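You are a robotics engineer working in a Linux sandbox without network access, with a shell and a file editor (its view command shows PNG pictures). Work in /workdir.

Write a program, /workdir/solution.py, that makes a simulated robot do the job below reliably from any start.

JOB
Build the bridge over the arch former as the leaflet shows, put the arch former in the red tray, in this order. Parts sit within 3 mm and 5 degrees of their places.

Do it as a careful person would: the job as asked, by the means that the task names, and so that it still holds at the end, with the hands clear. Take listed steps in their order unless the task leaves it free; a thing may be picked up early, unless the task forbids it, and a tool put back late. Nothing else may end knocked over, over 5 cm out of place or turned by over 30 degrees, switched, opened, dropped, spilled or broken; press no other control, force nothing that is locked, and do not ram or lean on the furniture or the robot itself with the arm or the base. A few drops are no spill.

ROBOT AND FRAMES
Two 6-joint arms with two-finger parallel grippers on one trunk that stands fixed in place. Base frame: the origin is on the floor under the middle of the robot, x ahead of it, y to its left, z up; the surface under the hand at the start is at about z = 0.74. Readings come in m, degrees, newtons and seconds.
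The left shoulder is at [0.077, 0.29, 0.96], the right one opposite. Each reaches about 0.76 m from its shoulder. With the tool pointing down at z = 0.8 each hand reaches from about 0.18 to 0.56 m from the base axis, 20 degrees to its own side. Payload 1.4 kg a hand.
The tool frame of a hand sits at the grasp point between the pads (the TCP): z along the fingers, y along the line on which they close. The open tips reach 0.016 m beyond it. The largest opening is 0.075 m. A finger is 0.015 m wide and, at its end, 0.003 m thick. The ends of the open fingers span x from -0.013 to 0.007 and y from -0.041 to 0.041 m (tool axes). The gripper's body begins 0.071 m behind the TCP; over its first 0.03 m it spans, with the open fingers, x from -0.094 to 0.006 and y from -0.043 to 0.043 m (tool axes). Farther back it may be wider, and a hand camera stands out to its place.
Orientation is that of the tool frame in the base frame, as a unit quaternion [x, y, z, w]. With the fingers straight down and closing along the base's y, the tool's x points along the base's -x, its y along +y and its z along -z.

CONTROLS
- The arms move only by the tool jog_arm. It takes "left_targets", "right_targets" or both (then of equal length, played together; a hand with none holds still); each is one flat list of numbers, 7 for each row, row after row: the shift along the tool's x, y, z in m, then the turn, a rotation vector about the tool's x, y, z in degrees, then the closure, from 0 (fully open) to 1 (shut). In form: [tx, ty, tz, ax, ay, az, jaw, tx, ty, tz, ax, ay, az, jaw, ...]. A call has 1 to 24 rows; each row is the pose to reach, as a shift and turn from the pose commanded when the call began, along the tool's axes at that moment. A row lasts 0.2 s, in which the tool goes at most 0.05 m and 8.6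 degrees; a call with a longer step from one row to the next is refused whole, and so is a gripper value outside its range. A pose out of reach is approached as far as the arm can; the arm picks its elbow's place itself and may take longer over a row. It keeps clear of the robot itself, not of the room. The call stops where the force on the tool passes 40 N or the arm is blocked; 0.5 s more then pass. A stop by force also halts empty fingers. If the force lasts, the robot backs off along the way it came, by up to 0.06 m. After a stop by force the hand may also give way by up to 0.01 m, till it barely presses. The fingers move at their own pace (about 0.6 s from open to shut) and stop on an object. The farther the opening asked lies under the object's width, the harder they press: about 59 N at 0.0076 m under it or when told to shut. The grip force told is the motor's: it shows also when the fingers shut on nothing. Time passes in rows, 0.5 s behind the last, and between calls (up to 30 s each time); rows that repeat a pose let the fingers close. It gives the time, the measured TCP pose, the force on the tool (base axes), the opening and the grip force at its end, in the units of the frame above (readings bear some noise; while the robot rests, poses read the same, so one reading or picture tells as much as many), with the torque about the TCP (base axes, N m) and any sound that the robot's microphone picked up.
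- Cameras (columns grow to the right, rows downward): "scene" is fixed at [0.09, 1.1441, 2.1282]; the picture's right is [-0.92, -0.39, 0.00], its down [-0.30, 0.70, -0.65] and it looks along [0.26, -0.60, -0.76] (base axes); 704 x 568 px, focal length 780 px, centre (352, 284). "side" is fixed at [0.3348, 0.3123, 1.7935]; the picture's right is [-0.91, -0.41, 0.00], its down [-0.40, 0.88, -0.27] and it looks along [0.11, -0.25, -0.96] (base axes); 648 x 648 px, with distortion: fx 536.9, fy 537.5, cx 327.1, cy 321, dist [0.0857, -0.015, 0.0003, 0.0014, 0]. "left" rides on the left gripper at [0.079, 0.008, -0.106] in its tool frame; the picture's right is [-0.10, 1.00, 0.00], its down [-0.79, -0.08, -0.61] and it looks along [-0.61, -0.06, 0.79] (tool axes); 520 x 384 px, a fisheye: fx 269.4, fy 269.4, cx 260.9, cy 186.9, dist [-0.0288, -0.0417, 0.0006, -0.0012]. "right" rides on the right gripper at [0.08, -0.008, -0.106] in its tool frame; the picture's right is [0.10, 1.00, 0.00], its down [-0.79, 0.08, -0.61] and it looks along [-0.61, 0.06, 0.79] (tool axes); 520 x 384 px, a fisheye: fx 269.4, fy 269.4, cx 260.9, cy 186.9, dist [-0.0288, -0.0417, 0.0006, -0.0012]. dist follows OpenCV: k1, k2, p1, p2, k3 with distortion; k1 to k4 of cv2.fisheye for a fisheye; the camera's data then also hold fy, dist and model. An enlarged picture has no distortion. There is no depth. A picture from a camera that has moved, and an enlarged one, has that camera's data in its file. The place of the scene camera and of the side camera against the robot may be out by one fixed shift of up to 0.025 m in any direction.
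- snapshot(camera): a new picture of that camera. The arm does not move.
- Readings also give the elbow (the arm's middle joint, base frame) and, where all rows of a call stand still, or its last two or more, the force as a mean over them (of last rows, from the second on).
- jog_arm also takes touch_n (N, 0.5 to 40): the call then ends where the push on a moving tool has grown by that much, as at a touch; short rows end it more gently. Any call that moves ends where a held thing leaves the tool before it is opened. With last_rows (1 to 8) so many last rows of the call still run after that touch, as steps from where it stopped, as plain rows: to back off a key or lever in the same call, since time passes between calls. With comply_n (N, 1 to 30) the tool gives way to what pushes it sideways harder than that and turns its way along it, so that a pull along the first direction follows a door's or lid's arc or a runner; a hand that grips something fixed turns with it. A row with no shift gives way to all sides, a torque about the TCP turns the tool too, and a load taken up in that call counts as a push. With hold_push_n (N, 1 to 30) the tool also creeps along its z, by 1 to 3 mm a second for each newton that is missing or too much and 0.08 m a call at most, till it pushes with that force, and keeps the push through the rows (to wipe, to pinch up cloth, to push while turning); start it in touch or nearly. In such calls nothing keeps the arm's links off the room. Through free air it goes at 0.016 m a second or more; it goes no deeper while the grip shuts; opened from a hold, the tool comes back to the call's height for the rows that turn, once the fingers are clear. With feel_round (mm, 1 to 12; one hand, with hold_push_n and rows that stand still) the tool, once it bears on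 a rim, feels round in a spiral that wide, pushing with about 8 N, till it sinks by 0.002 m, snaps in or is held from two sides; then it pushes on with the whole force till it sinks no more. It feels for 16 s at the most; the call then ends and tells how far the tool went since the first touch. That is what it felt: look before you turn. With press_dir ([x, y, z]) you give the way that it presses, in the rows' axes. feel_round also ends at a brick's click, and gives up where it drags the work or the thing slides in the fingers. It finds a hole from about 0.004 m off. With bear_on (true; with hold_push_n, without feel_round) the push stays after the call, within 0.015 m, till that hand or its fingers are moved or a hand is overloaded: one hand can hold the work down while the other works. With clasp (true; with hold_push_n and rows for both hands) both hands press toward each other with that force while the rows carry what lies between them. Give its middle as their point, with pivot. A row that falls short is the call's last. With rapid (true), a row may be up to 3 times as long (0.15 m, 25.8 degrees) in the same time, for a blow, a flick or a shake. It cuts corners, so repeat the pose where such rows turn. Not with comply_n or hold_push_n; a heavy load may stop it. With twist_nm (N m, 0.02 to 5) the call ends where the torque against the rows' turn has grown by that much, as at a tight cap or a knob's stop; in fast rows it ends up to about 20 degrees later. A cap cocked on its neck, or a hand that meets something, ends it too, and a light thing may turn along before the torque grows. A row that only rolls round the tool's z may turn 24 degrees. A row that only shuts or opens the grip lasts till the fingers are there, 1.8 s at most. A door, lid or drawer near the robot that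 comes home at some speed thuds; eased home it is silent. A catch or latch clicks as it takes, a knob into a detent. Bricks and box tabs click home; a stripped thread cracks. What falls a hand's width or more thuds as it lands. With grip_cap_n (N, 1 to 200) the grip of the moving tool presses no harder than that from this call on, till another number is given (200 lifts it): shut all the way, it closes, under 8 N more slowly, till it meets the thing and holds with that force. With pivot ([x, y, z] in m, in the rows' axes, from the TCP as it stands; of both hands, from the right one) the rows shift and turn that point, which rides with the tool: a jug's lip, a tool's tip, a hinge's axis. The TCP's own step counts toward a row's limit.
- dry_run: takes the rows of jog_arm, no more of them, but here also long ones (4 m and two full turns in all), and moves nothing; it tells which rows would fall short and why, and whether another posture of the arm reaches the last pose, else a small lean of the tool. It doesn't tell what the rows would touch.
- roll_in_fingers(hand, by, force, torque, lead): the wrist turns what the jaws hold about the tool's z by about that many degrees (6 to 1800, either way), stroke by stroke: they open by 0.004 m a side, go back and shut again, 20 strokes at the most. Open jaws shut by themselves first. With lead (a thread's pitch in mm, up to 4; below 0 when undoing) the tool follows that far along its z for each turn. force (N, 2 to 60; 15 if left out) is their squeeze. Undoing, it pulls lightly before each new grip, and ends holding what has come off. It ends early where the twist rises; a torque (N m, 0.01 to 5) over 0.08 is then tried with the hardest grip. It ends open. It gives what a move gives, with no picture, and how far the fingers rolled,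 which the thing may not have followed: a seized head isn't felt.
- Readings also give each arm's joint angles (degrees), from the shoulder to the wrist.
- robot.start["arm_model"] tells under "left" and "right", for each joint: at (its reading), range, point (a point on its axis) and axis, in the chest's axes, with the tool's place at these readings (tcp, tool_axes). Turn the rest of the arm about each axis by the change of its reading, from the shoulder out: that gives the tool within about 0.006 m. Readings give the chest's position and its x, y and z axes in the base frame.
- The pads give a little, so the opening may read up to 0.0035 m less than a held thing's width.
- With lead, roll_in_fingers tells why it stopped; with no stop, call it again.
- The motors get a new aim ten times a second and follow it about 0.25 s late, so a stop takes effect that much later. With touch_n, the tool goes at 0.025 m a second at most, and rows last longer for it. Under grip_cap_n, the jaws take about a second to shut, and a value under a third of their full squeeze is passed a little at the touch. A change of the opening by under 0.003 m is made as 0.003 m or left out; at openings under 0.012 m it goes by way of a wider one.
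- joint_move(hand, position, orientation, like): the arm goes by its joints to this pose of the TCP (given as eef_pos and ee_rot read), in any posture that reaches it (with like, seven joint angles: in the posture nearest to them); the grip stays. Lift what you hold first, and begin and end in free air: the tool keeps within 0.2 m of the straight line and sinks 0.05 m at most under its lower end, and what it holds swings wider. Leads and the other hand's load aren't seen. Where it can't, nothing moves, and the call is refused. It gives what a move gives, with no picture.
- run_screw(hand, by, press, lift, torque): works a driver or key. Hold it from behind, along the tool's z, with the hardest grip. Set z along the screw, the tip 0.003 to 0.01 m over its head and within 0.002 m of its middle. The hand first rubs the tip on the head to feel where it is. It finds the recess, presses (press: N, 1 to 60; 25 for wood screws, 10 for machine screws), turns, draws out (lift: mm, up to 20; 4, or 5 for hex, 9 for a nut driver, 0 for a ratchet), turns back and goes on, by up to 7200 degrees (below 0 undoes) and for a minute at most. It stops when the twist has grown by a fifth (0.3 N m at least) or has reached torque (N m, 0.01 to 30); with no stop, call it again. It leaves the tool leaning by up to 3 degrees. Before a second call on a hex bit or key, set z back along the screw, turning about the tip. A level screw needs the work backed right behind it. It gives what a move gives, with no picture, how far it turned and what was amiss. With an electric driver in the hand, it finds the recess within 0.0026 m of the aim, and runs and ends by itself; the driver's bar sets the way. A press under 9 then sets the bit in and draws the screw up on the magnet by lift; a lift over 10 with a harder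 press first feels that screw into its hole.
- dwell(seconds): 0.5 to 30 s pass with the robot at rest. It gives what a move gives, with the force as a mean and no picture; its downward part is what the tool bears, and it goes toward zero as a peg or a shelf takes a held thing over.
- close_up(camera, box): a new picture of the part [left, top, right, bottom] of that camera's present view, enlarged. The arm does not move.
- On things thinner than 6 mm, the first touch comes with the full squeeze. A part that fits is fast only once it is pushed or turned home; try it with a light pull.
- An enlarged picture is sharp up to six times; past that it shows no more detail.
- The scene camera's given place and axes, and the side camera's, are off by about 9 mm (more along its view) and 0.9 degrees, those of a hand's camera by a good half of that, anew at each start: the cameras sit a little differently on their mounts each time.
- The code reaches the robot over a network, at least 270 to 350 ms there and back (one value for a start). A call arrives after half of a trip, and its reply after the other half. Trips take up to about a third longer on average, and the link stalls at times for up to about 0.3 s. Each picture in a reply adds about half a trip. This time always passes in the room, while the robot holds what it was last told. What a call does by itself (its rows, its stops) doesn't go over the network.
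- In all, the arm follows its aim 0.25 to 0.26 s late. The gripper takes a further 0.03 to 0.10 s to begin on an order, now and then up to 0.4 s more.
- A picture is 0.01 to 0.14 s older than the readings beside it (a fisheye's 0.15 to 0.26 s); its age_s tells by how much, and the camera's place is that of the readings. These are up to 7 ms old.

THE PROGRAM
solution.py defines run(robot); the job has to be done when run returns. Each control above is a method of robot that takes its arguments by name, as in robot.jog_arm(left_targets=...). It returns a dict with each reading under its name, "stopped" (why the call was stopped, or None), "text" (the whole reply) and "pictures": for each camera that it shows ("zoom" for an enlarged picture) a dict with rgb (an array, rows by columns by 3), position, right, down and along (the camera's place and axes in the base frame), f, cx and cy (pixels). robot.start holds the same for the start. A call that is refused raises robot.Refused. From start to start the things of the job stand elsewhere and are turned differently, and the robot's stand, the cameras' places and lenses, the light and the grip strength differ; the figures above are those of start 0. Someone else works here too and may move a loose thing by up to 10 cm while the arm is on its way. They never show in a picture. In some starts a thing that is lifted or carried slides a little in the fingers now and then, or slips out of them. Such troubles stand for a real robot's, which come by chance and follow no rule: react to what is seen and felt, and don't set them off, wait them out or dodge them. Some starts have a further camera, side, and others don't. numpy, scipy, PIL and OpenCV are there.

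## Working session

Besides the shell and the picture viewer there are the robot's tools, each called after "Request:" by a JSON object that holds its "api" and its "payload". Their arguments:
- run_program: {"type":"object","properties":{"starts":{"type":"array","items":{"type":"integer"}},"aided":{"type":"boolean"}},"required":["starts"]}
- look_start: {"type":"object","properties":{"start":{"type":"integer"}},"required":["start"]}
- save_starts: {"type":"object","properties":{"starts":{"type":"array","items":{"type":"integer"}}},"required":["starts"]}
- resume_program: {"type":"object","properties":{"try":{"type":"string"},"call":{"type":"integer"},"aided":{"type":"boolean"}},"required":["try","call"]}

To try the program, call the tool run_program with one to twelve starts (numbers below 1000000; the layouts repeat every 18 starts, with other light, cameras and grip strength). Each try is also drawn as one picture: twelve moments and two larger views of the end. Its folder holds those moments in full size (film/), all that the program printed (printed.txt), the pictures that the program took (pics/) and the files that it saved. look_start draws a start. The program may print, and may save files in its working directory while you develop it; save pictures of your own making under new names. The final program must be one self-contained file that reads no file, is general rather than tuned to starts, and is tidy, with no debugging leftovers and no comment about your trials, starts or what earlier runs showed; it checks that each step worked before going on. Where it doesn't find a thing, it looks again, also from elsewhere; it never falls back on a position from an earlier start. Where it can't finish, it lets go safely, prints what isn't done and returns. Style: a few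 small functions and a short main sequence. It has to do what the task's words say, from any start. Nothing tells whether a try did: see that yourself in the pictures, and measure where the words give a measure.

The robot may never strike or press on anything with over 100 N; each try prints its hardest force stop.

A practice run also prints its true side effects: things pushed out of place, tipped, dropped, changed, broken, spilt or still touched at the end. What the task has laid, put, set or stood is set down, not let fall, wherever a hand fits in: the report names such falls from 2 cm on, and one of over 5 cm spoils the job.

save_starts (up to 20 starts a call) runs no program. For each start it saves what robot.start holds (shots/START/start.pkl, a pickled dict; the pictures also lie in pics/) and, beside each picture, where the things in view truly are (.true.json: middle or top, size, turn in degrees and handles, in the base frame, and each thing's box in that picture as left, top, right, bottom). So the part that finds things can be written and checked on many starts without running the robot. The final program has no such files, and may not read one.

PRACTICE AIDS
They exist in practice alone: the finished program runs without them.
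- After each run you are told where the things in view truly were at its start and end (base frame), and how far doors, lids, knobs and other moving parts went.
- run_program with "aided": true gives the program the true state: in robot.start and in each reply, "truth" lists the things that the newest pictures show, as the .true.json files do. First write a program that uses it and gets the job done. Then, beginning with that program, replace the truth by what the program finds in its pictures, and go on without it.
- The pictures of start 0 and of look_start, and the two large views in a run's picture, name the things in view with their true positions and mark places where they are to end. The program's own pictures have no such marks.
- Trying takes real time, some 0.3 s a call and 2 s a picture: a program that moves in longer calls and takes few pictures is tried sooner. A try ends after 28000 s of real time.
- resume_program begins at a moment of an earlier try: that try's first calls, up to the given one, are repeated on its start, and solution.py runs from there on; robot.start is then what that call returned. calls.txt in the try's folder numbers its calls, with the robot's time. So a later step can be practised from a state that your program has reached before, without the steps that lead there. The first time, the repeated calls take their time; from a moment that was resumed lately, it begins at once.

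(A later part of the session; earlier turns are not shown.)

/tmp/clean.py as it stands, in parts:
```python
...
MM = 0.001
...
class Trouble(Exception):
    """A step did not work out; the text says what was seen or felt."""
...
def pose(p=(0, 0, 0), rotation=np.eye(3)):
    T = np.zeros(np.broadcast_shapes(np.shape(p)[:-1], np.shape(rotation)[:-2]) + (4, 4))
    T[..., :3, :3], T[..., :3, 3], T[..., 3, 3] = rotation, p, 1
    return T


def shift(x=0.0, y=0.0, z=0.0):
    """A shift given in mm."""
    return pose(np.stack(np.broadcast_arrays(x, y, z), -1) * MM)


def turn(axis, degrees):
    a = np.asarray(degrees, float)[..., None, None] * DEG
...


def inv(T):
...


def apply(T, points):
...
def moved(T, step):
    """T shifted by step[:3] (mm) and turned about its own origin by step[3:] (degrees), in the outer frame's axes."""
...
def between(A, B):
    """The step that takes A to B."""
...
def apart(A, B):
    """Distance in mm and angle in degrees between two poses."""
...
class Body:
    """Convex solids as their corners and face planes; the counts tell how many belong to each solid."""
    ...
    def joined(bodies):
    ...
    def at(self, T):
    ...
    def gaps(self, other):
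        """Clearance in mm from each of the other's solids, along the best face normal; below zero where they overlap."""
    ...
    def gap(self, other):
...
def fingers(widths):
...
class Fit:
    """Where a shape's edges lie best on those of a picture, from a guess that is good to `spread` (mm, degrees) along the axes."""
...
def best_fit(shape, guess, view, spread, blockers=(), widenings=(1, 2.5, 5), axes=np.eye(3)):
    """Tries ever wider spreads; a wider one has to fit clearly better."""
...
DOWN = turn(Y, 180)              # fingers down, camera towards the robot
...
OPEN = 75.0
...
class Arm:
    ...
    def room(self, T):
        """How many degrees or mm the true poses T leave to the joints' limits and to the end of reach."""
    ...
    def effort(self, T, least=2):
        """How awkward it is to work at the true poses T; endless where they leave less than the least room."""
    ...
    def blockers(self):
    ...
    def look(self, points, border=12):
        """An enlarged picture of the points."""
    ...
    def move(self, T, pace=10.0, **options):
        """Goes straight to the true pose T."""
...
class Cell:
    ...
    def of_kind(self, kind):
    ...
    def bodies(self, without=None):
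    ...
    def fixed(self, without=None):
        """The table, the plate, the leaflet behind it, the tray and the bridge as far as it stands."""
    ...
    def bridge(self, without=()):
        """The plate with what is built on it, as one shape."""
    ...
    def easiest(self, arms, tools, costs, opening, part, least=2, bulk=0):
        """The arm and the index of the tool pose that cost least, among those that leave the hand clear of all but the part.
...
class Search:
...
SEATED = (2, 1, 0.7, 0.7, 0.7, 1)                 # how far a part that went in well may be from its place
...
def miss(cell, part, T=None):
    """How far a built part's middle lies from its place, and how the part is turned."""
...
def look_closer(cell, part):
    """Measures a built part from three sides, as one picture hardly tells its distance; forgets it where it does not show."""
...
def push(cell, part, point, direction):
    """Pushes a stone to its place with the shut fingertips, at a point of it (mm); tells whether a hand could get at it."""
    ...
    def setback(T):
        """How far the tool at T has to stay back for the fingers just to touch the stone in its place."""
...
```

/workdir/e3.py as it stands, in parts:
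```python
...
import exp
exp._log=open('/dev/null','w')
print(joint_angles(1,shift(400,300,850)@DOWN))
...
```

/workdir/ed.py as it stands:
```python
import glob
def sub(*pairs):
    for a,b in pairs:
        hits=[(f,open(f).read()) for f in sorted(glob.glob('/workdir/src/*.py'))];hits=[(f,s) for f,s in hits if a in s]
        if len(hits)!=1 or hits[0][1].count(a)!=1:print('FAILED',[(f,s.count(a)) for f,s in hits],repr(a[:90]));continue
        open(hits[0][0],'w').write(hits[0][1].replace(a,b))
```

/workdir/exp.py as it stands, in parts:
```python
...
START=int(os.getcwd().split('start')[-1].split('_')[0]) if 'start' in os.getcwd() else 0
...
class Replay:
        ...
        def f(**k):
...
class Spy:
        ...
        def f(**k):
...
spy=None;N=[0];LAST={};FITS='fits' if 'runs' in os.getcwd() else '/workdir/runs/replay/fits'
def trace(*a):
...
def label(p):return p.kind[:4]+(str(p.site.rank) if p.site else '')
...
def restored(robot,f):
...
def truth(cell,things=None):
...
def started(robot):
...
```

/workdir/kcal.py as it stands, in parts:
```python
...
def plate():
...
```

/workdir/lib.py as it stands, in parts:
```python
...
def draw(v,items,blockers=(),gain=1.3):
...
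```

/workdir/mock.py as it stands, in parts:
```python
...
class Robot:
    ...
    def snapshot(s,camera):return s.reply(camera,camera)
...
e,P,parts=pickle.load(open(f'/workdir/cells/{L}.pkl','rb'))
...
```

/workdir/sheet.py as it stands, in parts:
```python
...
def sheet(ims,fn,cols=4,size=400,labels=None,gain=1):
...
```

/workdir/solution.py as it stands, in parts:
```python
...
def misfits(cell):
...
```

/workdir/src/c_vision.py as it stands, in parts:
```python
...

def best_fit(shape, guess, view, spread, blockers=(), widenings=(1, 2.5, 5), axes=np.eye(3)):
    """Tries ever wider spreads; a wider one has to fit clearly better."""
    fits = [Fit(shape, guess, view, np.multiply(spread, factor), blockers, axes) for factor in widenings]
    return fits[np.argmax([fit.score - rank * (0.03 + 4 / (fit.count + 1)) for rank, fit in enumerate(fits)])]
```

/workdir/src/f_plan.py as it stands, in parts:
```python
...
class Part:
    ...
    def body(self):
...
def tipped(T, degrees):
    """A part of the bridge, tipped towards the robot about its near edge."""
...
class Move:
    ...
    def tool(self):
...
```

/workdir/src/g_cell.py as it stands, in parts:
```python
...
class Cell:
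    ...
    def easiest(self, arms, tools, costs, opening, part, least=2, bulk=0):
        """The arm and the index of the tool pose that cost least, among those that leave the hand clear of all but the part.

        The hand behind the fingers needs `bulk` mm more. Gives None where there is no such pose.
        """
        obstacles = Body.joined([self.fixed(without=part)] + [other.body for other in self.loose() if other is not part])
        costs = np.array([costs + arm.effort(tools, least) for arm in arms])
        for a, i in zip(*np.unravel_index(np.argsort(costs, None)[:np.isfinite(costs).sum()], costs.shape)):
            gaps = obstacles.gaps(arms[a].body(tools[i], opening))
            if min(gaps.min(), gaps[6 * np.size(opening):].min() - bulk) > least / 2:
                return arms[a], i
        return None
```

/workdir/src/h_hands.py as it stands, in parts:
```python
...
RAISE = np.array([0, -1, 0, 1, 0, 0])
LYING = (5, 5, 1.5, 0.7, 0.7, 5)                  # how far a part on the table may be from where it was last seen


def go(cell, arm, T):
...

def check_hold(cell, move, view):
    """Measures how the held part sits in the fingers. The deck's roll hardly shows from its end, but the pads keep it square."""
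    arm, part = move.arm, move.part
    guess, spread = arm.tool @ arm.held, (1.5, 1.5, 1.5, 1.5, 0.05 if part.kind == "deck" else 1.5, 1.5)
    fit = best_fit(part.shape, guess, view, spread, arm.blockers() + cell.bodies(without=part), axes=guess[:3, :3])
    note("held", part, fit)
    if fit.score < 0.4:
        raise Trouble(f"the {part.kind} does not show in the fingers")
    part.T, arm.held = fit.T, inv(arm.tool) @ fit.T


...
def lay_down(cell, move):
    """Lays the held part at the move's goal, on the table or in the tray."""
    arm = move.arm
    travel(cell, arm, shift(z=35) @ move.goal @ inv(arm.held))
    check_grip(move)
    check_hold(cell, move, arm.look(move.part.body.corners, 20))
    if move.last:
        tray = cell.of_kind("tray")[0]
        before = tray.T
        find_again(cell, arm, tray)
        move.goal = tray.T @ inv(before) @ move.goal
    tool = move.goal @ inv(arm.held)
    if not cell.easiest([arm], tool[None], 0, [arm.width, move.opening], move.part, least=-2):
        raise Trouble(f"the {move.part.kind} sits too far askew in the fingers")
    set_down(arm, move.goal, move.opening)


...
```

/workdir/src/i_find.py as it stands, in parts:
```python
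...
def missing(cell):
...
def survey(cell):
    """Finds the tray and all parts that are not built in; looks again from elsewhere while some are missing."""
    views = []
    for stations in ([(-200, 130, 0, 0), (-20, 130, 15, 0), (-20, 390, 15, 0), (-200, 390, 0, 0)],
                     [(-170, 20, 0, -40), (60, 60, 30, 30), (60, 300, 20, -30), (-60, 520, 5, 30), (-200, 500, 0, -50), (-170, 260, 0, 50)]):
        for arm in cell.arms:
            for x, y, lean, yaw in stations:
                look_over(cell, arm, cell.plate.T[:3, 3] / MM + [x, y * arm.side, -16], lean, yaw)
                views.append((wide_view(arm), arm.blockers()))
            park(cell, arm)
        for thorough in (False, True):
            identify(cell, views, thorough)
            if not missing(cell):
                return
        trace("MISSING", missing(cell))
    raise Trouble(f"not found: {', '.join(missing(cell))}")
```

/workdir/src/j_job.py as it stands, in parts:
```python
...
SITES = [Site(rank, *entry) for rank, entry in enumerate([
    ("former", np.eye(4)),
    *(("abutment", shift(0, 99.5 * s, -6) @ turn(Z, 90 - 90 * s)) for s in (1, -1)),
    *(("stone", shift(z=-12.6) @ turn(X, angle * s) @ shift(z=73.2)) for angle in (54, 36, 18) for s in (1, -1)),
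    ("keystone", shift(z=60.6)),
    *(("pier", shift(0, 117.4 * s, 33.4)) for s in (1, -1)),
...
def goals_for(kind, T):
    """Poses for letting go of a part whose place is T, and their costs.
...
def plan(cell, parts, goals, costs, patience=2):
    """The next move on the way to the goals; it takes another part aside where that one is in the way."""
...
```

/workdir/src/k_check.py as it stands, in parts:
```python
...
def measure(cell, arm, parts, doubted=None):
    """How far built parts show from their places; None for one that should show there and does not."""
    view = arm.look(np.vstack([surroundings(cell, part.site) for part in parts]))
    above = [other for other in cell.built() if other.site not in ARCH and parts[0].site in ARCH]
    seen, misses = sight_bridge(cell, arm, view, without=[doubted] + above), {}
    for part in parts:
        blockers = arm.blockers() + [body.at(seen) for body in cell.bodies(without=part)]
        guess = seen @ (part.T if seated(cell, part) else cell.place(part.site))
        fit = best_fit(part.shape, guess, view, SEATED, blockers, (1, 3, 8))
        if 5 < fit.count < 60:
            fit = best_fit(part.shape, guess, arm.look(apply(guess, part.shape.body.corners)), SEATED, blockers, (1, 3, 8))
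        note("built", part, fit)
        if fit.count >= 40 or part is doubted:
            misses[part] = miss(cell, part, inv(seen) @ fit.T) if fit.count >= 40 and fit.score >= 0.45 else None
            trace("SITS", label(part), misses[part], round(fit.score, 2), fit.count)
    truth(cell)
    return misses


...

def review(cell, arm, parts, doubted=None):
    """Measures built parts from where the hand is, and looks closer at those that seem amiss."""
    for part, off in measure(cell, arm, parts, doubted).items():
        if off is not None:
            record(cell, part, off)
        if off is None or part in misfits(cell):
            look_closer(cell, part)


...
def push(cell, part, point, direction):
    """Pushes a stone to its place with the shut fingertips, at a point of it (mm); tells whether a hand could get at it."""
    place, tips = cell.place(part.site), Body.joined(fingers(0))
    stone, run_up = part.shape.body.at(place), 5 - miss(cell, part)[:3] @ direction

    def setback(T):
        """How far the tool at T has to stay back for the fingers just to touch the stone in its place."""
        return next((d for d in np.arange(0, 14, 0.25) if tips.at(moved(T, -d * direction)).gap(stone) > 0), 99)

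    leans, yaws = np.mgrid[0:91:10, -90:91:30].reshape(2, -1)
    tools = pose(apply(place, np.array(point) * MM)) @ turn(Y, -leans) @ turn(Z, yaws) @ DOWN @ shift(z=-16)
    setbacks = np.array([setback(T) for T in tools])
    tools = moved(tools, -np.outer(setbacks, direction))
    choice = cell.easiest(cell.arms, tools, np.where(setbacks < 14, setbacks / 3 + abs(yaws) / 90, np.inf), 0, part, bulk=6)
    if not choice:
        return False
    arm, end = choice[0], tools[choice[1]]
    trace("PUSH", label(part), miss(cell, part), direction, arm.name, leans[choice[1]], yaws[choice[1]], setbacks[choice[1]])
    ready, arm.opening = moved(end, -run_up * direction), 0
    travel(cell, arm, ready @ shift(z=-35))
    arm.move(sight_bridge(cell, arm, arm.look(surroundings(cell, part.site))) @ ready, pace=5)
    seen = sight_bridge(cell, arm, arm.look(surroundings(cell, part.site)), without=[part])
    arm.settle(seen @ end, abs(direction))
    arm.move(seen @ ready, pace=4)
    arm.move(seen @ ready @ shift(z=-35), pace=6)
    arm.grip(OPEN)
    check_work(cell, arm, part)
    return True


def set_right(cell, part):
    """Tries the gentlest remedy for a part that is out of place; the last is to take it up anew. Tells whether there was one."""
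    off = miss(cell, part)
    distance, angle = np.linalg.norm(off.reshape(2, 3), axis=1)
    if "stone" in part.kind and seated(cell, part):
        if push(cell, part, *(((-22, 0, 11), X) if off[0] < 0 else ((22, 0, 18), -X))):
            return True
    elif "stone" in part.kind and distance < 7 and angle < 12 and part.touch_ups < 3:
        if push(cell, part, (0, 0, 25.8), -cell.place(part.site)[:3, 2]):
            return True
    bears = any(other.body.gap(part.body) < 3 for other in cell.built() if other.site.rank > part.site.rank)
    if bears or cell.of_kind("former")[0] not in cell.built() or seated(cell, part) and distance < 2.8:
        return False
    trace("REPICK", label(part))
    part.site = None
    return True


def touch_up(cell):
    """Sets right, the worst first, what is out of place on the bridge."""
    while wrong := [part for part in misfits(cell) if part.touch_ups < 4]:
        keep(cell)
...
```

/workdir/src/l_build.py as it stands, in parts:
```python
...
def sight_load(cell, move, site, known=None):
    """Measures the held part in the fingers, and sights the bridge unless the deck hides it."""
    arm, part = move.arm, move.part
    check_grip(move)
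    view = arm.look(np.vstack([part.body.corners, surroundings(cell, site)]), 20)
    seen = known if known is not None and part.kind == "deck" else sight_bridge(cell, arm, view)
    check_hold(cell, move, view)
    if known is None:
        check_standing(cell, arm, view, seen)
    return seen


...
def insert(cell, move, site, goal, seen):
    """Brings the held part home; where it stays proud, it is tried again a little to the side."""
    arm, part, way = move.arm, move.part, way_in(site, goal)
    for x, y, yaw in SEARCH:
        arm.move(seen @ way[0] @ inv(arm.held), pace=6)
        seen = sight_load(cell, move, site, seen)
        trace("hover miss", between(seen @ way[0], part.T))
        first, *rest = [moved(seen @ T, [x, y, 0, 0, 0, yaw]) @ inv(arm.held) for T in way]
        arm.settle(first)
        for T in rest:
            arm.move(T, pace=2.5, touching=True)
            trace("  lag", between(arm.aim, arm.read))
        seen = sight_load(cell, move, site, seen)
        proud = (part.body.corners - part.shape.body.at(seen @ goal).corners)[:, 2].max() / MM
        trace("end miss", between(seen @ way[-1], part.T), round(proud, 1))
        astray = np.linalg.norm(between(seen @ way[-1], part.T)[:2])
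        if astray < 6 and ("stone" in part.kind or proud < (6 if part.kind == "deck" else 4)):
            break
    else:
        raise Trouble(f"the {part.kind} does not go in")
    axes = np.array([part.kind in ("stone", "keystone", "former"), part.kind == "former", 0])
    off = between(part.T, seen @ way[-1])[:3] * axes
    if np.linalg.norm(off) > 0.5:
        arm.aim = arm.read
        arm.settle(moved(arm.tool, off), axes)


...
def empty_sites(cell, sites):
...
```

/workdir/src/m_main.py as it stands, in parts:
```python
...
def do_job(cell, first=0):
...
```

```bash
cd /workdir && python3 - <<'EOF'
from ed import sub
sub(('''def best_fit(shape, guess, view, spread, blockers=(), widenings=(1, 2.5, 5), axes=np.eye(3)):
    """Tries ever wider spreads; a wider one has to fit clearly better."""
    fits = [Fit(shape, guess, view, np.multiply(spread, factor), blockers, axes) for factor in widenings]
    return fits[np.argmax([fit.score - rank * (0.03 + 4 / (fit.count + 1)) for rank, fit in enumerate(fits)])]
''','''def best_fit(shape, guess, view, spread, blockers=(), widenings=(1, 2.5, 5), axes=np.eye(3), others=()):
    """Tries ever wider spreads, and the other guesses; each of these has to fit clearly better."""
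    tries = [(rank, guess, factor) for rank, factor in enumerate(widenings)] + [(1.2, other, widenings[1]) for other in others]
    fits = [(rank, Fit(shape, T, view, np.multiply(spread, factor), blockers, axes)) for rank, T, factor in tries]
    return max(fits, key=lambda tried: tried[1].score - tried[0] * (0.03 + 4 / (tried[1].count + 1)))[1]
'''),
('''def check_hold(cell, move, view):
''','''def check_hold(cell, move, view, carried=False):
'''),
('''    fit = best_fit(part.shape, guess, view, spread, arm.blockers() + cell.bodies(without=part), axes=guess[:3, :3])
''','''    slid = arm.tool @ SLIDES @ arm.held if carried else ()
    fit = best_fit(part.shape, guess, view, spread, arm.blockers() + cell.bodies(without=part), axes=guess[:3, :3], others=slid)
'''),
('''LYING = (5, 5, 1.5, 0.7, 0.7, 5)                  # how far a part on the table may be from where it was last seen
''','''LYING = (5, 5, 1.5, 0.7, 0.7, 5)                  # how far a part on the table may be from where it was last seen
SLIDES = np.array([shift(x, 0, z) for x, z in itertools.product(range(-20, 21, 10), repeat=2) if 0 < np.hypot(x, z) < 25])
'''),
('''    check_hold(cell, move, arm.look(move.part.body.corners, 20))
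''','''    check_hold(cell, move, arm.look(move.part.body.corners, 30), carried=True)
'''),
('''    check_hold(cell, move, view)
    if known is None:
''','''    check_hold(cell, move, view, carried=known is None)
    if known is None:
'''))
EOF
cat > t_hold.py <<'EOF'
# replays a dev run; at each carried look compares the wide in-hand search with the plain one
import sys;sys.path.insert(0,'/workdir')
import exp
from exp import *
out=[]
def patched(cell,move,view,carried=False):
    arm,part=move.arm,move.part
    guess,spread=arm.tool@arm.held,(1.5,1.5,1.5,1.5,0.05 if part.kind=='deck' else 1.5,1.5);bl=arm.blockers()+cell.bodies(without=part)
    fit=best_fit(part.shape,guess,view,spread,bl,axes=guess[:3,:3])
    if carried:
        t=time.time();F=[Fit(part.shape,T,view,np.multiply(spread,2.5),bl,guess[:3,:3]) for T in arm.tool@SLIDES@arm.held]
        F=[f for f in F if apart(f.T,fit.T)[0]>3];m=lambda f,r:f.score-r*(.03+4/(f.count+1))
        if F:
            b=max(F,key=lambda f:m(f,1.2));out.append(m(b,1.2)-fit.score)
            if m(b,1.2)>fit.score-.08:
                print(sys.argv[1],exp.spy.n,part.kind,f'plain {fit.score:.2f} {fit.count}',between(guess,fit.T),f'other {b.score:.2f} {b.count}',between(guess,b.T),f'{time.time()-t:.1f}s',flush=True)
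                sheet([draw(view,[(part.shape,f.T)],bl) for f in(fit,b)],f'/tmp/hold_{sys.argv[1]}_{exp.spy.n}.png',cols=2,size=500)
    if fit.score<.4:raise Trouble('hold')
    part.T,arm.held=fit.T,inv(arm.tool)@fit.T
exp.check_hold=patched;exp.note=lambda *a:None;exp._log=open('/dev/null','w')
try:
    cell=started(Replay(sys.argv[1]));do_job(cell,1)
except Done as e:pass
print(sys.argv[1],'calls',exp.spy.n,'n',len(out),'margins',np.sort(out)[-4:])
EOF
export OMP_NUM_THREADS=1 OPENBLAS_NUM_THREADS=1; nproc; rm -f /tmp/hold_*; ls runs | grep "^033" | timeout 560 xargs -P 10 -n 1 python3 t_hold.py 2>&1 | tail -40
```

```text
1
033_start152 72 keystone plain 0.66 315 [ 1.76 -2.71  1.98  2.91  1.17 -0.95] other 0.70 322 [ 4.41 -7.05  1.08  1.92  0.33  0.73] 6.6s
033_start154 153 stone plain 0.88 139 [ 0.46 -0.17 -0.02 -0.12 -0.21  0.13] other 0.89 134 [ 1.24 -0.59 -3.16  4.09 -0.13  0.13] 2.0s
033_start149 calls 195 n 6 margins [-0.26 -0.17 -0.16 -0.12]
033_start161 calls 258 n 9 margins [-0.35 -0.31 -0.29 -0.26]
033_start154 calls 260 n 10 margins [-0.15 -0.14 -0.12 -0.07]
033_start151 calls 237 n 7 margins [-0.36 -0.32 -0.3  -0.23]
033_start150 calls 239 n 7 margins [-0.28 -0.25 -0.25 -0.19]
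033_start156 422 deck plain 0.70 540 [-0.63  0.53 -0.19  0.04  0.   -0.02] other 0.71 505 [-0.66 -6.82 -0.2   0.03  0.   -0.01] 3.6s
033_start148 498 deck plain 0.70 411 [ 1.02 -2.2   0.39  0.01  0.   -0.12] other 0.67 410 [ 1.01 -7.74  0.52 -0.22  0.   -0.14] 2.2s
033_start140 429 deck plain 0.63 434 [0.88 0.16 0.29 0.04 0.   0.29] other 0.60 435 [ 0.91 -3.94  0.26 -0.11  0.01  0.25] 2.7s
```

```bash
cd /workdir && pkill -f t_hold.py; ls /tmp/hold_*; python3 -c "
import cv2,glob,numpy as np
cv2.imwrite('/tmp/s.png',np.vstack([cv2.imread(f) for f in sorted(glob.glob('/tmp/hold_*15[26]*'))]))"
```

```text
/tmp/hold_033_start140_429.png
/tmp/hold_033_start148_498.png
/tmp/hold_033_start152_72.png
/tmp/hold_033_start154_153.png
/tmp/hold_033_start156_422.png
```

View /tmp/s.png

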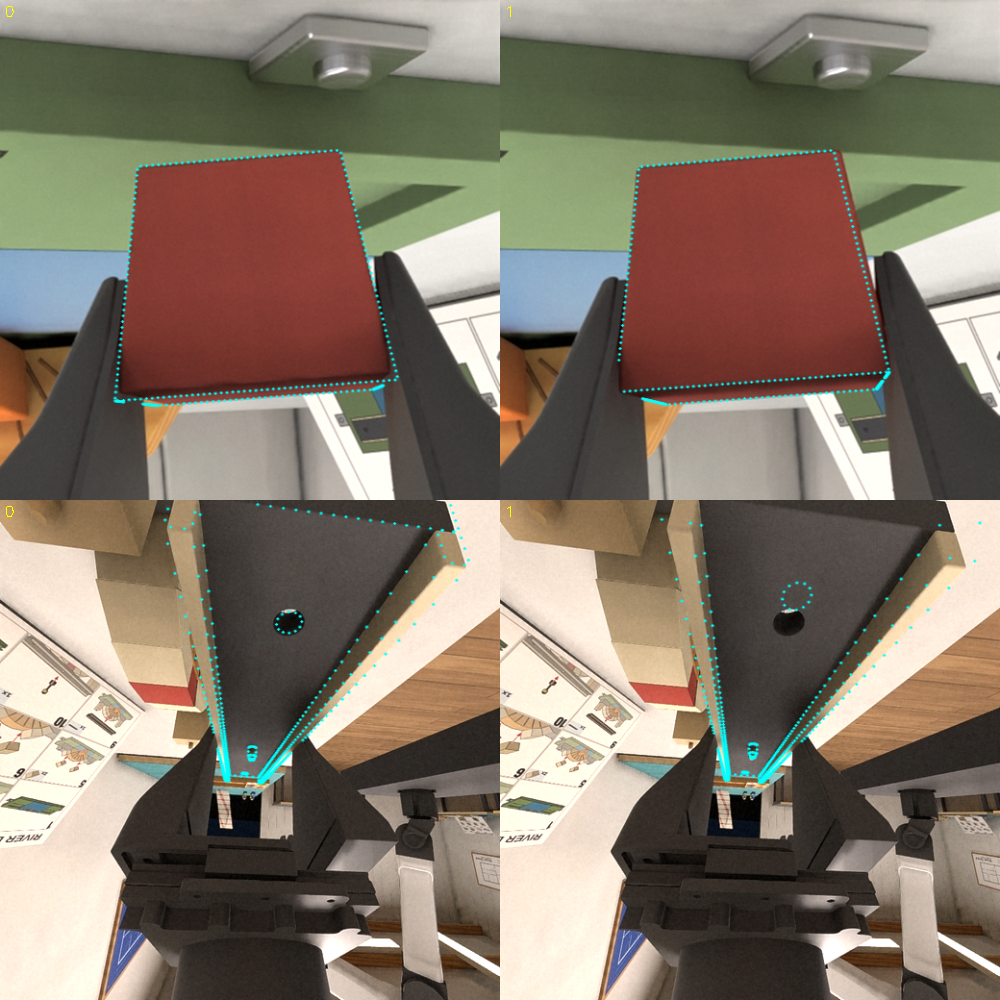

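```bash
cd /workdir && python3 - <<'EOF'
from ed import sub
sub(('''    """Measures how the held part sits in the fingers. The deck's roll hardly shows from its end, but the pads keep it square."""
''','''    """Measures how the held part sits in the fingers; one that was carried may have slid far between them.

    The deck is seen from its end, where a roll or a long slide hardly shows; the pads keep it square.
    """
'''),
('''    slid = arm.tool @ SLIDES @ arm.held if carried else ()
''','''    slid = arm.tool @ SLIDES @ arm.held if carried and part.kind != "deck" else ()
'''),
('''        costs = np.array([costs + arm.effort(tools, least) for arm in arms])
''','''        costs = costs + np.array([arm.effort(tools, least) for arm in arms])
'''),
('''        if astray < 6 and ("stone" in part.kind or proud < (6 if part.kind == "deck" else 4)):
            break
''','''        if astray < 6 and ("stone" in part.kind or proud < (6 if part.kind == "deck" else 4)):
            break
        arm.move(shift(z=6) @ arm.tool, pace=4)
'''),
('''        fit = best_fit(part.shape, guess, view, SEATED, blockers, (1, 3, 8))
        if 5 < fit.count < 60:
            fit = best_fit(part.shape, guess, arm.look(apply(guess, part.shape.body.corners)), SEATED, blockers, (1, 3, 8))
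''','''        wedged = [tipped(guess, 5)] if "stone" in part.kind else []
        fit_in = functools.partial(best_fit, part.shape, guess, spread=SEATED, blockers=blockers, widenings=(1, 3, 8), others=wedged)
        fit = fit_in(view)
        if 5 < fit.count < 60:
            fit = fit_in(arm.look(apply(guess, part.shape.body.corners)))
'''),
('''    """Pushes a stone to its place with the shut fingertips, at a point of it (mm); tells whether a hand could get at it."""
    place, tips = cell.place(part.site), Body.joined(fingers(0))
''','''    """Pushes a stone to its place at a point of it (mm); tells whether a hand could get at it.

    The shut fingertips do it, but from behind the far one of the open fingers, which reaches farther.
    """
    opening = OPEN if direction[0] < -0.5 else 0
    place, tips = cell.place(part.site), Body.joined(fingers(opening))
'''),
('''    leans, yaws = np.mgrid[0:91:10, -90:91:30].reshape(2, -1)
    tools = pose(apply(place, np.array(point) * MM)) @ turn(Y, -leans) @ turn(Z, yaws) @ DOWN @ shift(z=-16)
    setbacks = np.array([setback(T) for T in tools])
    tools = moved(tools, -np.outer(setbacks, direction))
    choice = cell.easiest(cell.arms, tools, np.where(setbacks < 14, setbacks / 3 + abs(yaws) / 90, np.inf), 0, part, bulk=6)
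    if not choice:
        return False
    arm, end = choice[0], tools[choice[1]]
    trace("PUSH", label(part), miss(cell, part), direction, arm.name, leans[choice[1]], yaws[choice[1]], setbacks[choice[1]])
    ready, arm.opening = moved(end, -run_up * direction), 0
''','''    leans, rolls, yaws = (np.mgrid[0:41:5, -45:46:15, -90:91:180] if opening else np.mgrid[0:91:10, 0:1, -90:91:30]).reshape(3, -1)
    tools = pose(apply(place, np.array(point) * MM)) @ turn(Y, -leans) @ turn(X, rolls) @ turn(Z, yaws) @ DOWN
    tools = tools @ shift(0, np.sign(yaws) * opening / 2, -16)
    setbacks = np.array([setback(T) for T in tools])
    tools = moved(tools, -np.outer(setbacks, direction))
    costs = np.where(setbacks < 14, setbacks / 3 + abs(yaws) / 90, np.inf)
    costs = [np.where(arm.room(moved(tools, -run_up * direction)) > 0, costs, np.inf) for arm in cell.arms]
    choice = cell.easiest(cell.arms, tools, costs, opening, part, bulk=6)
    if not choice:
        return False
    arm, end = choice[0], tools[choice[1]]
    trace("PUSH", label(part), miss(cell, part), direction, arm.name, leans[choice[1]], rolls[choice[1]], yaws[choice[1]], setbacks[choice[1]])
    ready, arm.opening = moved(end, -run_up * direction), opening
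'''),
('''    trace("REPICK", label(part))
    part.site = None
    return True
''','''    trace("REPICK", label(part))
    site, part.site = part.site, None
    try:
        plan(cell, [part], *goals_for(part.kind, cell.place(site)))
    except Trouble:
        part.site = site
    return part.site is None
'''),
('''        trace("MISSING", missing(cell))
    raise Trouble(f"not found: {', '.join(missing(cell))}")
''','''        trace("MISSING", missing(cell))
    search_bridge(cell)
    if missing(cell):
        raise Trouble(f"not found: {', '.join(missing(cell))}")
'''),
('''def review(cell, arm, parts, doubted=None):
''','''def search_bridge(cell):
    """Looks for missing parts at the next places of the bridge."""
    for site in empty_sites(cell, SITES)[:2]:
        if site.kind in missing(cell):
            part = Part(site.kind, cell.place(site))
            part.site = site
            cell.parts.append(part)
            look_closer(cell, part)


def review(cell, arm, parts, doubted=None):
'''))
EOF
cat > t_pull.py <<'EOF'
# which stones can be pulled from behind, with the errors of recorded starts
import sys;sys.path.insert(0,'/workdir')
import exp
from exp import *
class Go(Exception):pass
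def stop(*a,**k):raise Go
exp.travel=stop
for run in sys.argv[1:]:
    d=glob.glob(f'/workdir/runs/{run}*/snaps')[0] if (glob:=__import__('glob')) else 0
    f=sorted(glob.glob(d+'/*.pkl'),key=lambda f:int(os.path.basename(f)[:-4]))[-1]
    print(run)
    for rank in range(3,10):
      for full in(0,1):
        if full and rank==9:continue
        c=restored(None,f);c.parts=c.of_kind('tray')
        for s in SITES[:10 if full else rank+1]:p=Part(s.kind,c.place(s));p.site=s;c.parts.append(p)
        p=c.parts[rank+1];p.T=shift(5.5)@p.T;t=time.time()
        try:push(c,p,(22,0,18),-X);print('   NO',rank,full)
        except Go:pass
EOF
export OMP_NUM_THREADS=1 OPENBLAS_NUM_THREADS=1; python3 t_pull.py 033_start149 033_start150 033_start151 033_start137 033_start154 | sed 's/\[[^]]*\]//g'
```

```text
033_start149
 PUSH ston3   right 25 15 -90 7.75
 PUSH ston3   right 25 15 -90 7.75
 PUSH ston4   left 10 -30 90 2.75
 PUSH ston4   left 10 -30 90 2.75
 PUSH ston5   right 25 15 -90 7.0
 PUSH ston5   right 25 15 -90 7.0
 PUSH ston6   left 10 -45 90 2.75
 PUSH ston6   left 10 -45 90 2.75
 PUSH ston7   right 25 30 -90 5.75
 PUSH ston7   right 25 30 -90 5.75
 PUSH ston8   left 15 -30 90 3.5
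 PUSH ston8   left 15 -30 90 3.5
   NO 9 0
033_start150
 PUSH ston3   right 15 30 -90 4.5
 PUSH ston3   right 15 30 -90 4.5
 PUSH ston4   left 10 -30 90 2.75
 PUSH ston4   left 10 -30 90 2.75
 PUSH ston5   right 15 45 -90 4.25
 PUSH ston5   right 15 45 -90 4.25
 PUSH ston6   left 15 -15 90 4.0
 PUSH ston6   left 15 -15 90 4.0
 PUSH ston7   left 15 -30 90 3.0
 PUSH ston7   right 20 30 -90 4.5
 PUSH ston8   left 15 -15 90 3.25
 PUSH ston8   left 15 -15 90 3.25
   NO 9 0
033_start151
 PUSH ston3   right 15 45 -90 4.5
 PUSH ston3   right 15 45 -90 4.5
 PUSH ston4   left 10 -15 90 2.75
 PUSH ston4   left 10 -15 90 2.75
 PUSH ston5   left 15 -45 -90 3.75
 PUSH ston5   right 15 45 -90 4.25
 PUSH ston6   left 10 -30 90 2.75
 PUSH ston6   left 10 -30 90 2.75
 PUSH ston7   left 15 -30 90 3.0
 PUSH ston7   right 25 30 90 5.75
 PUSH ston8   left 15 -15 90 3.25
 PUSH ston8   left 15 -15 90 3.25
   NO 9 0
033_start137
 PUSH ston3   right 0 15 -90 0.25
 PUSH ston3   right 0 15 -90 0.25
 PUSH ston4   left 0 -30 90 0.25
 PUSH ston4   left 0 -30 90 0.25
 PUSH ston5   right 0 15 -90 0.25
 PUSH ston5   right 0 15 -90 0.25
 PUSH ston6   left 0 -30 90 0.25
 PUSH ston6   left 0 -30 90 0.25
 PUSH ston7   right 5 30 -90 1.25
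 PUSH ston7   right 5 30 -90 1.25
 PUSH ston8   right 10 30 90 1.75
 PUSH ston8   left 15 -30 -90 3.5
 PUSH keys9   right 5 30 90 1.0
033_start154
 PUSH ston3   right 0 15 -90 0.25
 PUSH ston3   right 0 15 -90 0.25
 PUSH ston4   left 0 -30 90 0.25
 PUSH ston4   left 0 -30 90 0.25
 PUSH ston5   right 0 30 -90 0.25
 PUSH ston5   right 0 30 -90 0.25
 PUSH ston6   left 5 -15 -90 1.25
 PUSH ston6   left 0 -30 90 0.25
 PUSH ston7   right 10 15 90 2.25
 PUSH ston7   right 0 30 90 0.25
 PUSH ston8   left 10 -15 -90 2.25
 PUSH ston8   left 0 -30 -90 0.25
 PUSH keys9   right 5 30 90 1.0
```

```bash
cd /workdir && cat > t_pull2.py <<'EOF'
import sys;sys.path.insert(0,'/workdir')
import exp,glob
from exp import *
for run in sys.argv[1:]:
    d=glob.glob(f'/workdir/runs/{run}*/snaps')[0]
    f=sorted(glob.glob(d+'/*.pkl'),key=lambda f:int(os.path.basename(f)[:-4]))[-1]
    c=restored(None,f);c.parts=c.of_kind('tray')
    for s in SITES[:10]:p=Part(s.kind,c.place(s));p.site=s;c.parts.append(p)
    place=p.T;stone=p.body;tips=Body.joined(fingers(OPEN));print(run,c.plate.T[:2,3]*1000)
    leans,rolls,yaws=np.mgrid[0:56:5,-60:61:15,-90:91:180].reshape(3,-1)
    for zz in(18,21):
        tools=pose(apply(place,np.array([22,0,zz])*MM))@turn(Y,-leans)@turn(X,rolls)@turn(Z,yaws)@DOWN@shift(0,np.sign(yaws)*OPEN/2,-16)
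        sb=np.array([next((d for d in np.arange(0,14,.25) if tips.at(moved(T,d*X)).gap(stone)>0),99) for T in tools])
        tools=moved(tools,np.outer(sb,X));ob=c.fixed(without=p);R=[]
        for a in c.arms:
            r0=a.room(tools);r1=a.room(shift(10.5)@tools);r2=a.room(shift(z=20)@tools)
            for i in np.flatnonzero((sb<14)&(r0>-3)):
                g=ob.gaps(a.body(tools[i],OPEN));R.append((min(r0[i]-2,r1[i],r2[i]-1,g.min()-1,g[6:].min()-7),a.name,leans[i],rolls[i],yaws[i],sb[i],np.array([r0[i],r1[i],r2[i],g.min(),g[6:].min()]).round(1)))
        for r in sorted(R,key=lambda r:-r[0])[:4]:print('  ',zz,*r[1:])
EOF
export OMP_NUM_THREADS=1 OPENBLAS_NUM_THREADS=1; python3 t_pull2.py 033_start149 033_start150 033_start151
```

```text
033_start149 [626.44  -8.02]
   18 right 30 60 90 5.25 [30.5 20.2 29.6  1.1  7.1]
   18 left 30 -60 -90 5.25 [37.  36.7 37.   1.1  7.1]
   18 left 15 -60 -90 2.75 [29.1 18.8 26.7  1.1 10.7]
   18 left 20 -60 -90 3.5 [34.4 32.  34.4  1.1  8.1]
   21 left 20 -60 -90 2.5 [34.5 32.7 34.5  1.1  8.5]
   21 left 25 -60 -90 3.0 [35.8 35.5 35.8  1.1  8.1]
   21 right 25 60 90 3.0 [20.7 10.4 19.2  1.1  8.1]
   21 left 15 -60 -90 2.0 [29.5 19.2 26.9  1.1 13.8]
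033_start150 [626.96  53.44]
   18 right 30 60 90 5.25 [39.6 34.1 39.6  1.1  7.1]
   18 left 30 -60 -90 5.25 [34.8 34.6 34.8  1.1  7.1]
   18 left 15 -60 -90 2.75 [31.9 23.2 31.1  1.1 10.7]
   18 right 15 60 90 2.75 [10.9  0.9  8.8  1.1 10.7]
   21 left 20 -60 -90 2.5 [32.9 32.7 32.9  1.1  8.5]
   21 right 20 60 90 2.5 [23.7 13.7 21.8  1.1  8.5]
   21 left 25 -60 -90 3.0 [33.8 33.7 33.8  1.1  8.1]
   21 right 25 60 90 3.0 [35.1 25.3 33.6  1.1  8.1]
033_start151 [629.21  32.46]
   18 left 30 -60 -90 5.25 [34.2 34.  34.2  1.1  7.1]
   18 right 30 60 90 5.25 [39.6 38.  39.6  1.1  7.1]
   18 left 15 -60 -90 2.75 [31.2 24.7 31.2  1.1 10.7]
   18 right 15 60 90 2.75 [14.4  4.4 12.2  1.1 10.7]
   21 left 20 -60 -90 2.5 [32.3 32.1 32.3  1.1  8.5]
   21 right 20 60 90 2.5 [27.3 17.4 25.4  1.1  8.5]
   21 left 25 -60 -90 3.0 [33.3 33.1 33.3  1.1  8.1]
   21 right 25 60 90 3.0 [38.9 29.  37.4  1.1  8.1]
```

```bash
cd /workdir && python3 - <<'EOF'
from ed import sub
sub(("np.mgrid[0:41:5, -45:46:15, -90:91:180]","np.mgrid[0:41:5, -60:61:15, -90:91:180]"),
("    choice = cell.easiest(cell.arms, tools, costs, opening, part, bulk=6)\n","    choice = cell.easiest(cell.arms, tools, costs, opening, part, least=1, bulk=6)\n"))
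EOF
export OMP_NUM_THREADS=1 OPENBLAS_NUM_THREADS=1; python3 t_pull.py 033_start149 033_start150 033_start151 | sed 's/\[[^]]*\]//g' | grep -v "ston[3-6]"; cat resume.json; cat mock.py | head -40
```

```text
033_start149
 PUSH ston7   right 25 30 -90 5.75
 PUSH ston7   right 25 30 -90 5.75
 PUSH ston8   left 15 -30 90 3.5
 PUSH ston8   left 15 -30 90 3.5
 PUSH keys9   left 15 -30 90 2.5
033_start150
 PUSH ston7   left 15 -30 90 3.0
 PUSH ston7   right 20 30 -90 4.5
 PUSH ston8   left 15 -15 90 3.25
 PUSH ston8   left 15 -15 90 3.25
 PUSH keys9   left 15 -30 90 2.5
033_start151
 PUSH ston7   left 15 -30 90 3.0
 PUSH ston7   right 25 30 90 5.75
 PUSH ston8   left 15 -15 90 3.25
 PUSH ston8   left 15 -15 90 3.25
 PUSH keys9   left 15 -30 90 2.5
{}
# offline smoke test: perfect arms, fits return their guess (plus injected errors)
import exp,sys
from exp import *
L=int(sys.argv[1]);exp.START=L;inject=sys.argv[2:] 
st=pickle.load(open(f'shots/{L}/start.pkl','rb'))
class Robot:
    class Refused(Exception):pass
    def __init__(s):
        s.start=st;s.T={n:pose(st[n+'_eef_pos'],Rotation.from_quat(st[n+'_ee_rot']).as_matrix()) for n in('left','right')};s.w={'left':75,'right':75}
        s.m={n:inv(s.T[n])@picture_pose(st['pictures'][n]) for n in s.T};s.hold=0;s.rows=0;s.pics=0
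    def reply(s,pic=None,key=None):
        r={'stopped':None,'text':'','pictures':{},'time_s':s.rows*.2}
        for n,T in s.T.items():r.update({n+'_eef_pos':T[:3,3],n+'_ee_rot':Rotation.from_matrix(T[:3,:3]).as_quat(),n+'_grip_width':s.w[n]/1000})
        if pic:
            C=s.T[pic]@s.m[pic];s.pics+=1;r['pictures'][key]=dict(rgb=np.zeros((520,520,3)),f=600,cx=260,cy=260,position=C[:3,3],right=C[:3,0],down=C[:3,1],along=C[:3,2])
        return r
    def dwell(s,**k):return s.reply()
    def snapshot(s,camera):return s.reply(camera,camera)
    def close_up(s,camera,box):return s.reply(camera,'zoom')
    def jog_arm(s,**k):
        for n in s.T:
            if n+'_targets' in k:
                R=np.reshape(k[n+'_targets'],(-1,7));assert len(R)<=24 and np.isfinite(R).all();s.rows+=len(R)
                P=moved(np.eye(4),R[:,:6]/[MM,MM,MM,1,1,1]);d,a=apart(np.concatenate([[np.eye(4)],P[:-1]]),P);assert d.max()<50 and a.max()<8.6,(d,a)
                s.T[n]=s.T[n]@P[-1];s.w[n]=75*(1-R[-1,6])
                if R[-1,6]==1:s.w[n]=s.hold
        return s.reply()
robot=Robot();exp.spy=Spy.__new__(Spy);exp.spy.__dict__.update(r=robot,Refused=robot.Refused,start=st,n=0,t=0,rec=None,truth=None,t0=time.time(),last=None)
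class F:
    def __init__(s,shape,guess,view,spread,blockers=(),axes=None):
        s.T=s.guess=guess;s.score=.8;s.count=100;s.view=view;s.information=np.eye(6);s.shape=shape
        if np.allclose(np.resize(spread,6),SEATED) and shape in(SHAPES['stone'],SHAPES['keystone']) and inject and np.random.rand()<.3:
            s.T=moved(guess,[[2.5,0,0,0,0,0],[-2.5,0,0,0,0,0],[0,0,3,0,4,0],[0,8,3,0,0,20]][np.random.randint(int(inject[0]))])
        if np.allclose(np.resize(spread,2),(1.5,1.5)) and len(inject)>1 and np.random.rand()<.05:raise Trouble('injected')
np.random.seed(1);exp.Fit=F;exp.note=lambda *a:None;exp.survey=lambda c:None
co=exp.take_hold
def take_hold(move,**k):robot.hold=move.width;return co(move,**k)
exp.take_hold=take_hold
pr=exp.push
def push(*a):robot.hold=0;r=pr(*a);r or print('NO PUSH',label(a[1]),a[3]);return r
```

```bash
cd /workdir && cat > main_inject.py <<'EOF'
import sys;sys.path.insert(0,'/workdir')
import exp
from exp import *
_way=exp.way_in;_cw=exp.check_work;done=set()
RANKS={0:(3,7,9),1:(5,8,9),2:(4,6,9)}[START%3] if START!=204 else ()
def way_in(site,goal):
    w=_way(site,goal)
    return [shift(4)@T for T in w] if site.rank in RANKS and site.rank not in done else w
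def check_work(cell,arm,part):
    r=part.site.rank;_cw(cell,arm,part)
    if r==9 and 9 not in done and START in(223,225) and part in cell.parts:trace('INJECT lost');cell.parts.remove(part)
    done.add(r)
exp.way_in=way_in;exp.check_work=check_work
def run(robot):
    try:
        cell=started(robot)
        do_job(cell,1)
        trace('END',[label(p) for p in misfits(cell)],f'real {time.time()-exp.spy.t0:.0f} cpu {time.process_time():.0f}')
        exp.spy.snapshot(camera='scene');truth(cell)
    except (Exception,Done): trace('CRASH',traceback.format_exc())
EOF
export OMP_NUM_THREADS=1 OPENBLAS_NUM_THREADS=1; python3 mock.py 6 4 2>&1 | grep -v "settle\|SITS\|FUSED\|lag\|miss\|goal\|DRAW" | cut -c1-150 | tail -22; cp main_inject.py solution.py
```

```text
[269] MOVE left stone w44 twist 0 from [441.28 384.91] to [626.3   96.46 807.94] last=True tilt 14 lean u28 real 31 cpu 31 sim 391
[292] MOVE left stone w44 twist 0 from [440.35 531.84] to [625.88  30.82 819.82] last=True tilt 18 lean u25 real 34 cpu 34 sim 422
[322] REPICK ston5
[322] PUSH ston7 [-3.41  3.75  3.11  0.   -0.    6.67] [-0.    0.31 -0.95] left 40 0 60 2.5
[331] MOVE left stone w44 twist 0 from [636.47 315.61] to [626.3   76.06 818.34] last=True tilt 14 lean d44 real 41 cpu 41 sim 474
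[348] MOVE left keystone w44 twist 0 from [568.4  283.37] to [625.63  53.44 824.12] last=True tilt 20 lean d31 real 43 cpu 44 sim 496
[391] PUSH ston3 [ 4.5   3.84 -1.35 -0.    0.    6.67] [-0.    0.81 -0.59] right 40 0 -30 6.0
[401] STEP 2
[401] MOVE left pier w26 twist 0 from [480.7  -94.49] to [626.96 170.84 789.4 ] last=True tilt 0 lean d30 real 51 cpu 52 sim 573
[419] MOVE right pier w26 twist 0 from [390.96 -90.56] to [626.96 -63.96 789.4 ] last=True tilt 0 lean d42 real 53 cpu 54 sim 601
[437] MOVE left deck w50 twist 0 from [470.84  89.27] to [626.3   53.44 850.12] last=True tilt 14 lean u33 real 56 cpu 56 sim 627
[455] MOVE right lamp w14 twist 0 from [ 428.06 -342.21] to [626.96  53.44 853.5 ] last=True tilt 0 lean d54 real 58 cpu 58 sim 654
NO PUSH keys9 [-1. -0. -0.]
[515] STEP 3
[521] MOVE left former w22 twist 0 from [626.96  53.44] to [558.96  53.44 756.  ] last=True tilt 0 lean d36 [-71.02   0.    22.77] real 71 cpu 71 sim 
[555] STEP 4
NO PUSH ston3 [-0.    0.81 -0.59]
[584] STEP 5
[584] MOVE right former w22 twist 0 from [558.95  53.44] to [ 651.06 -280.37  743.83] last=True tilt 0 lean d30 real 78 cpu 78 sim 822
Not in place: stone.
calls 605 pics 217 rows 4249 cpu 80.126947223 True
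rss 243
```

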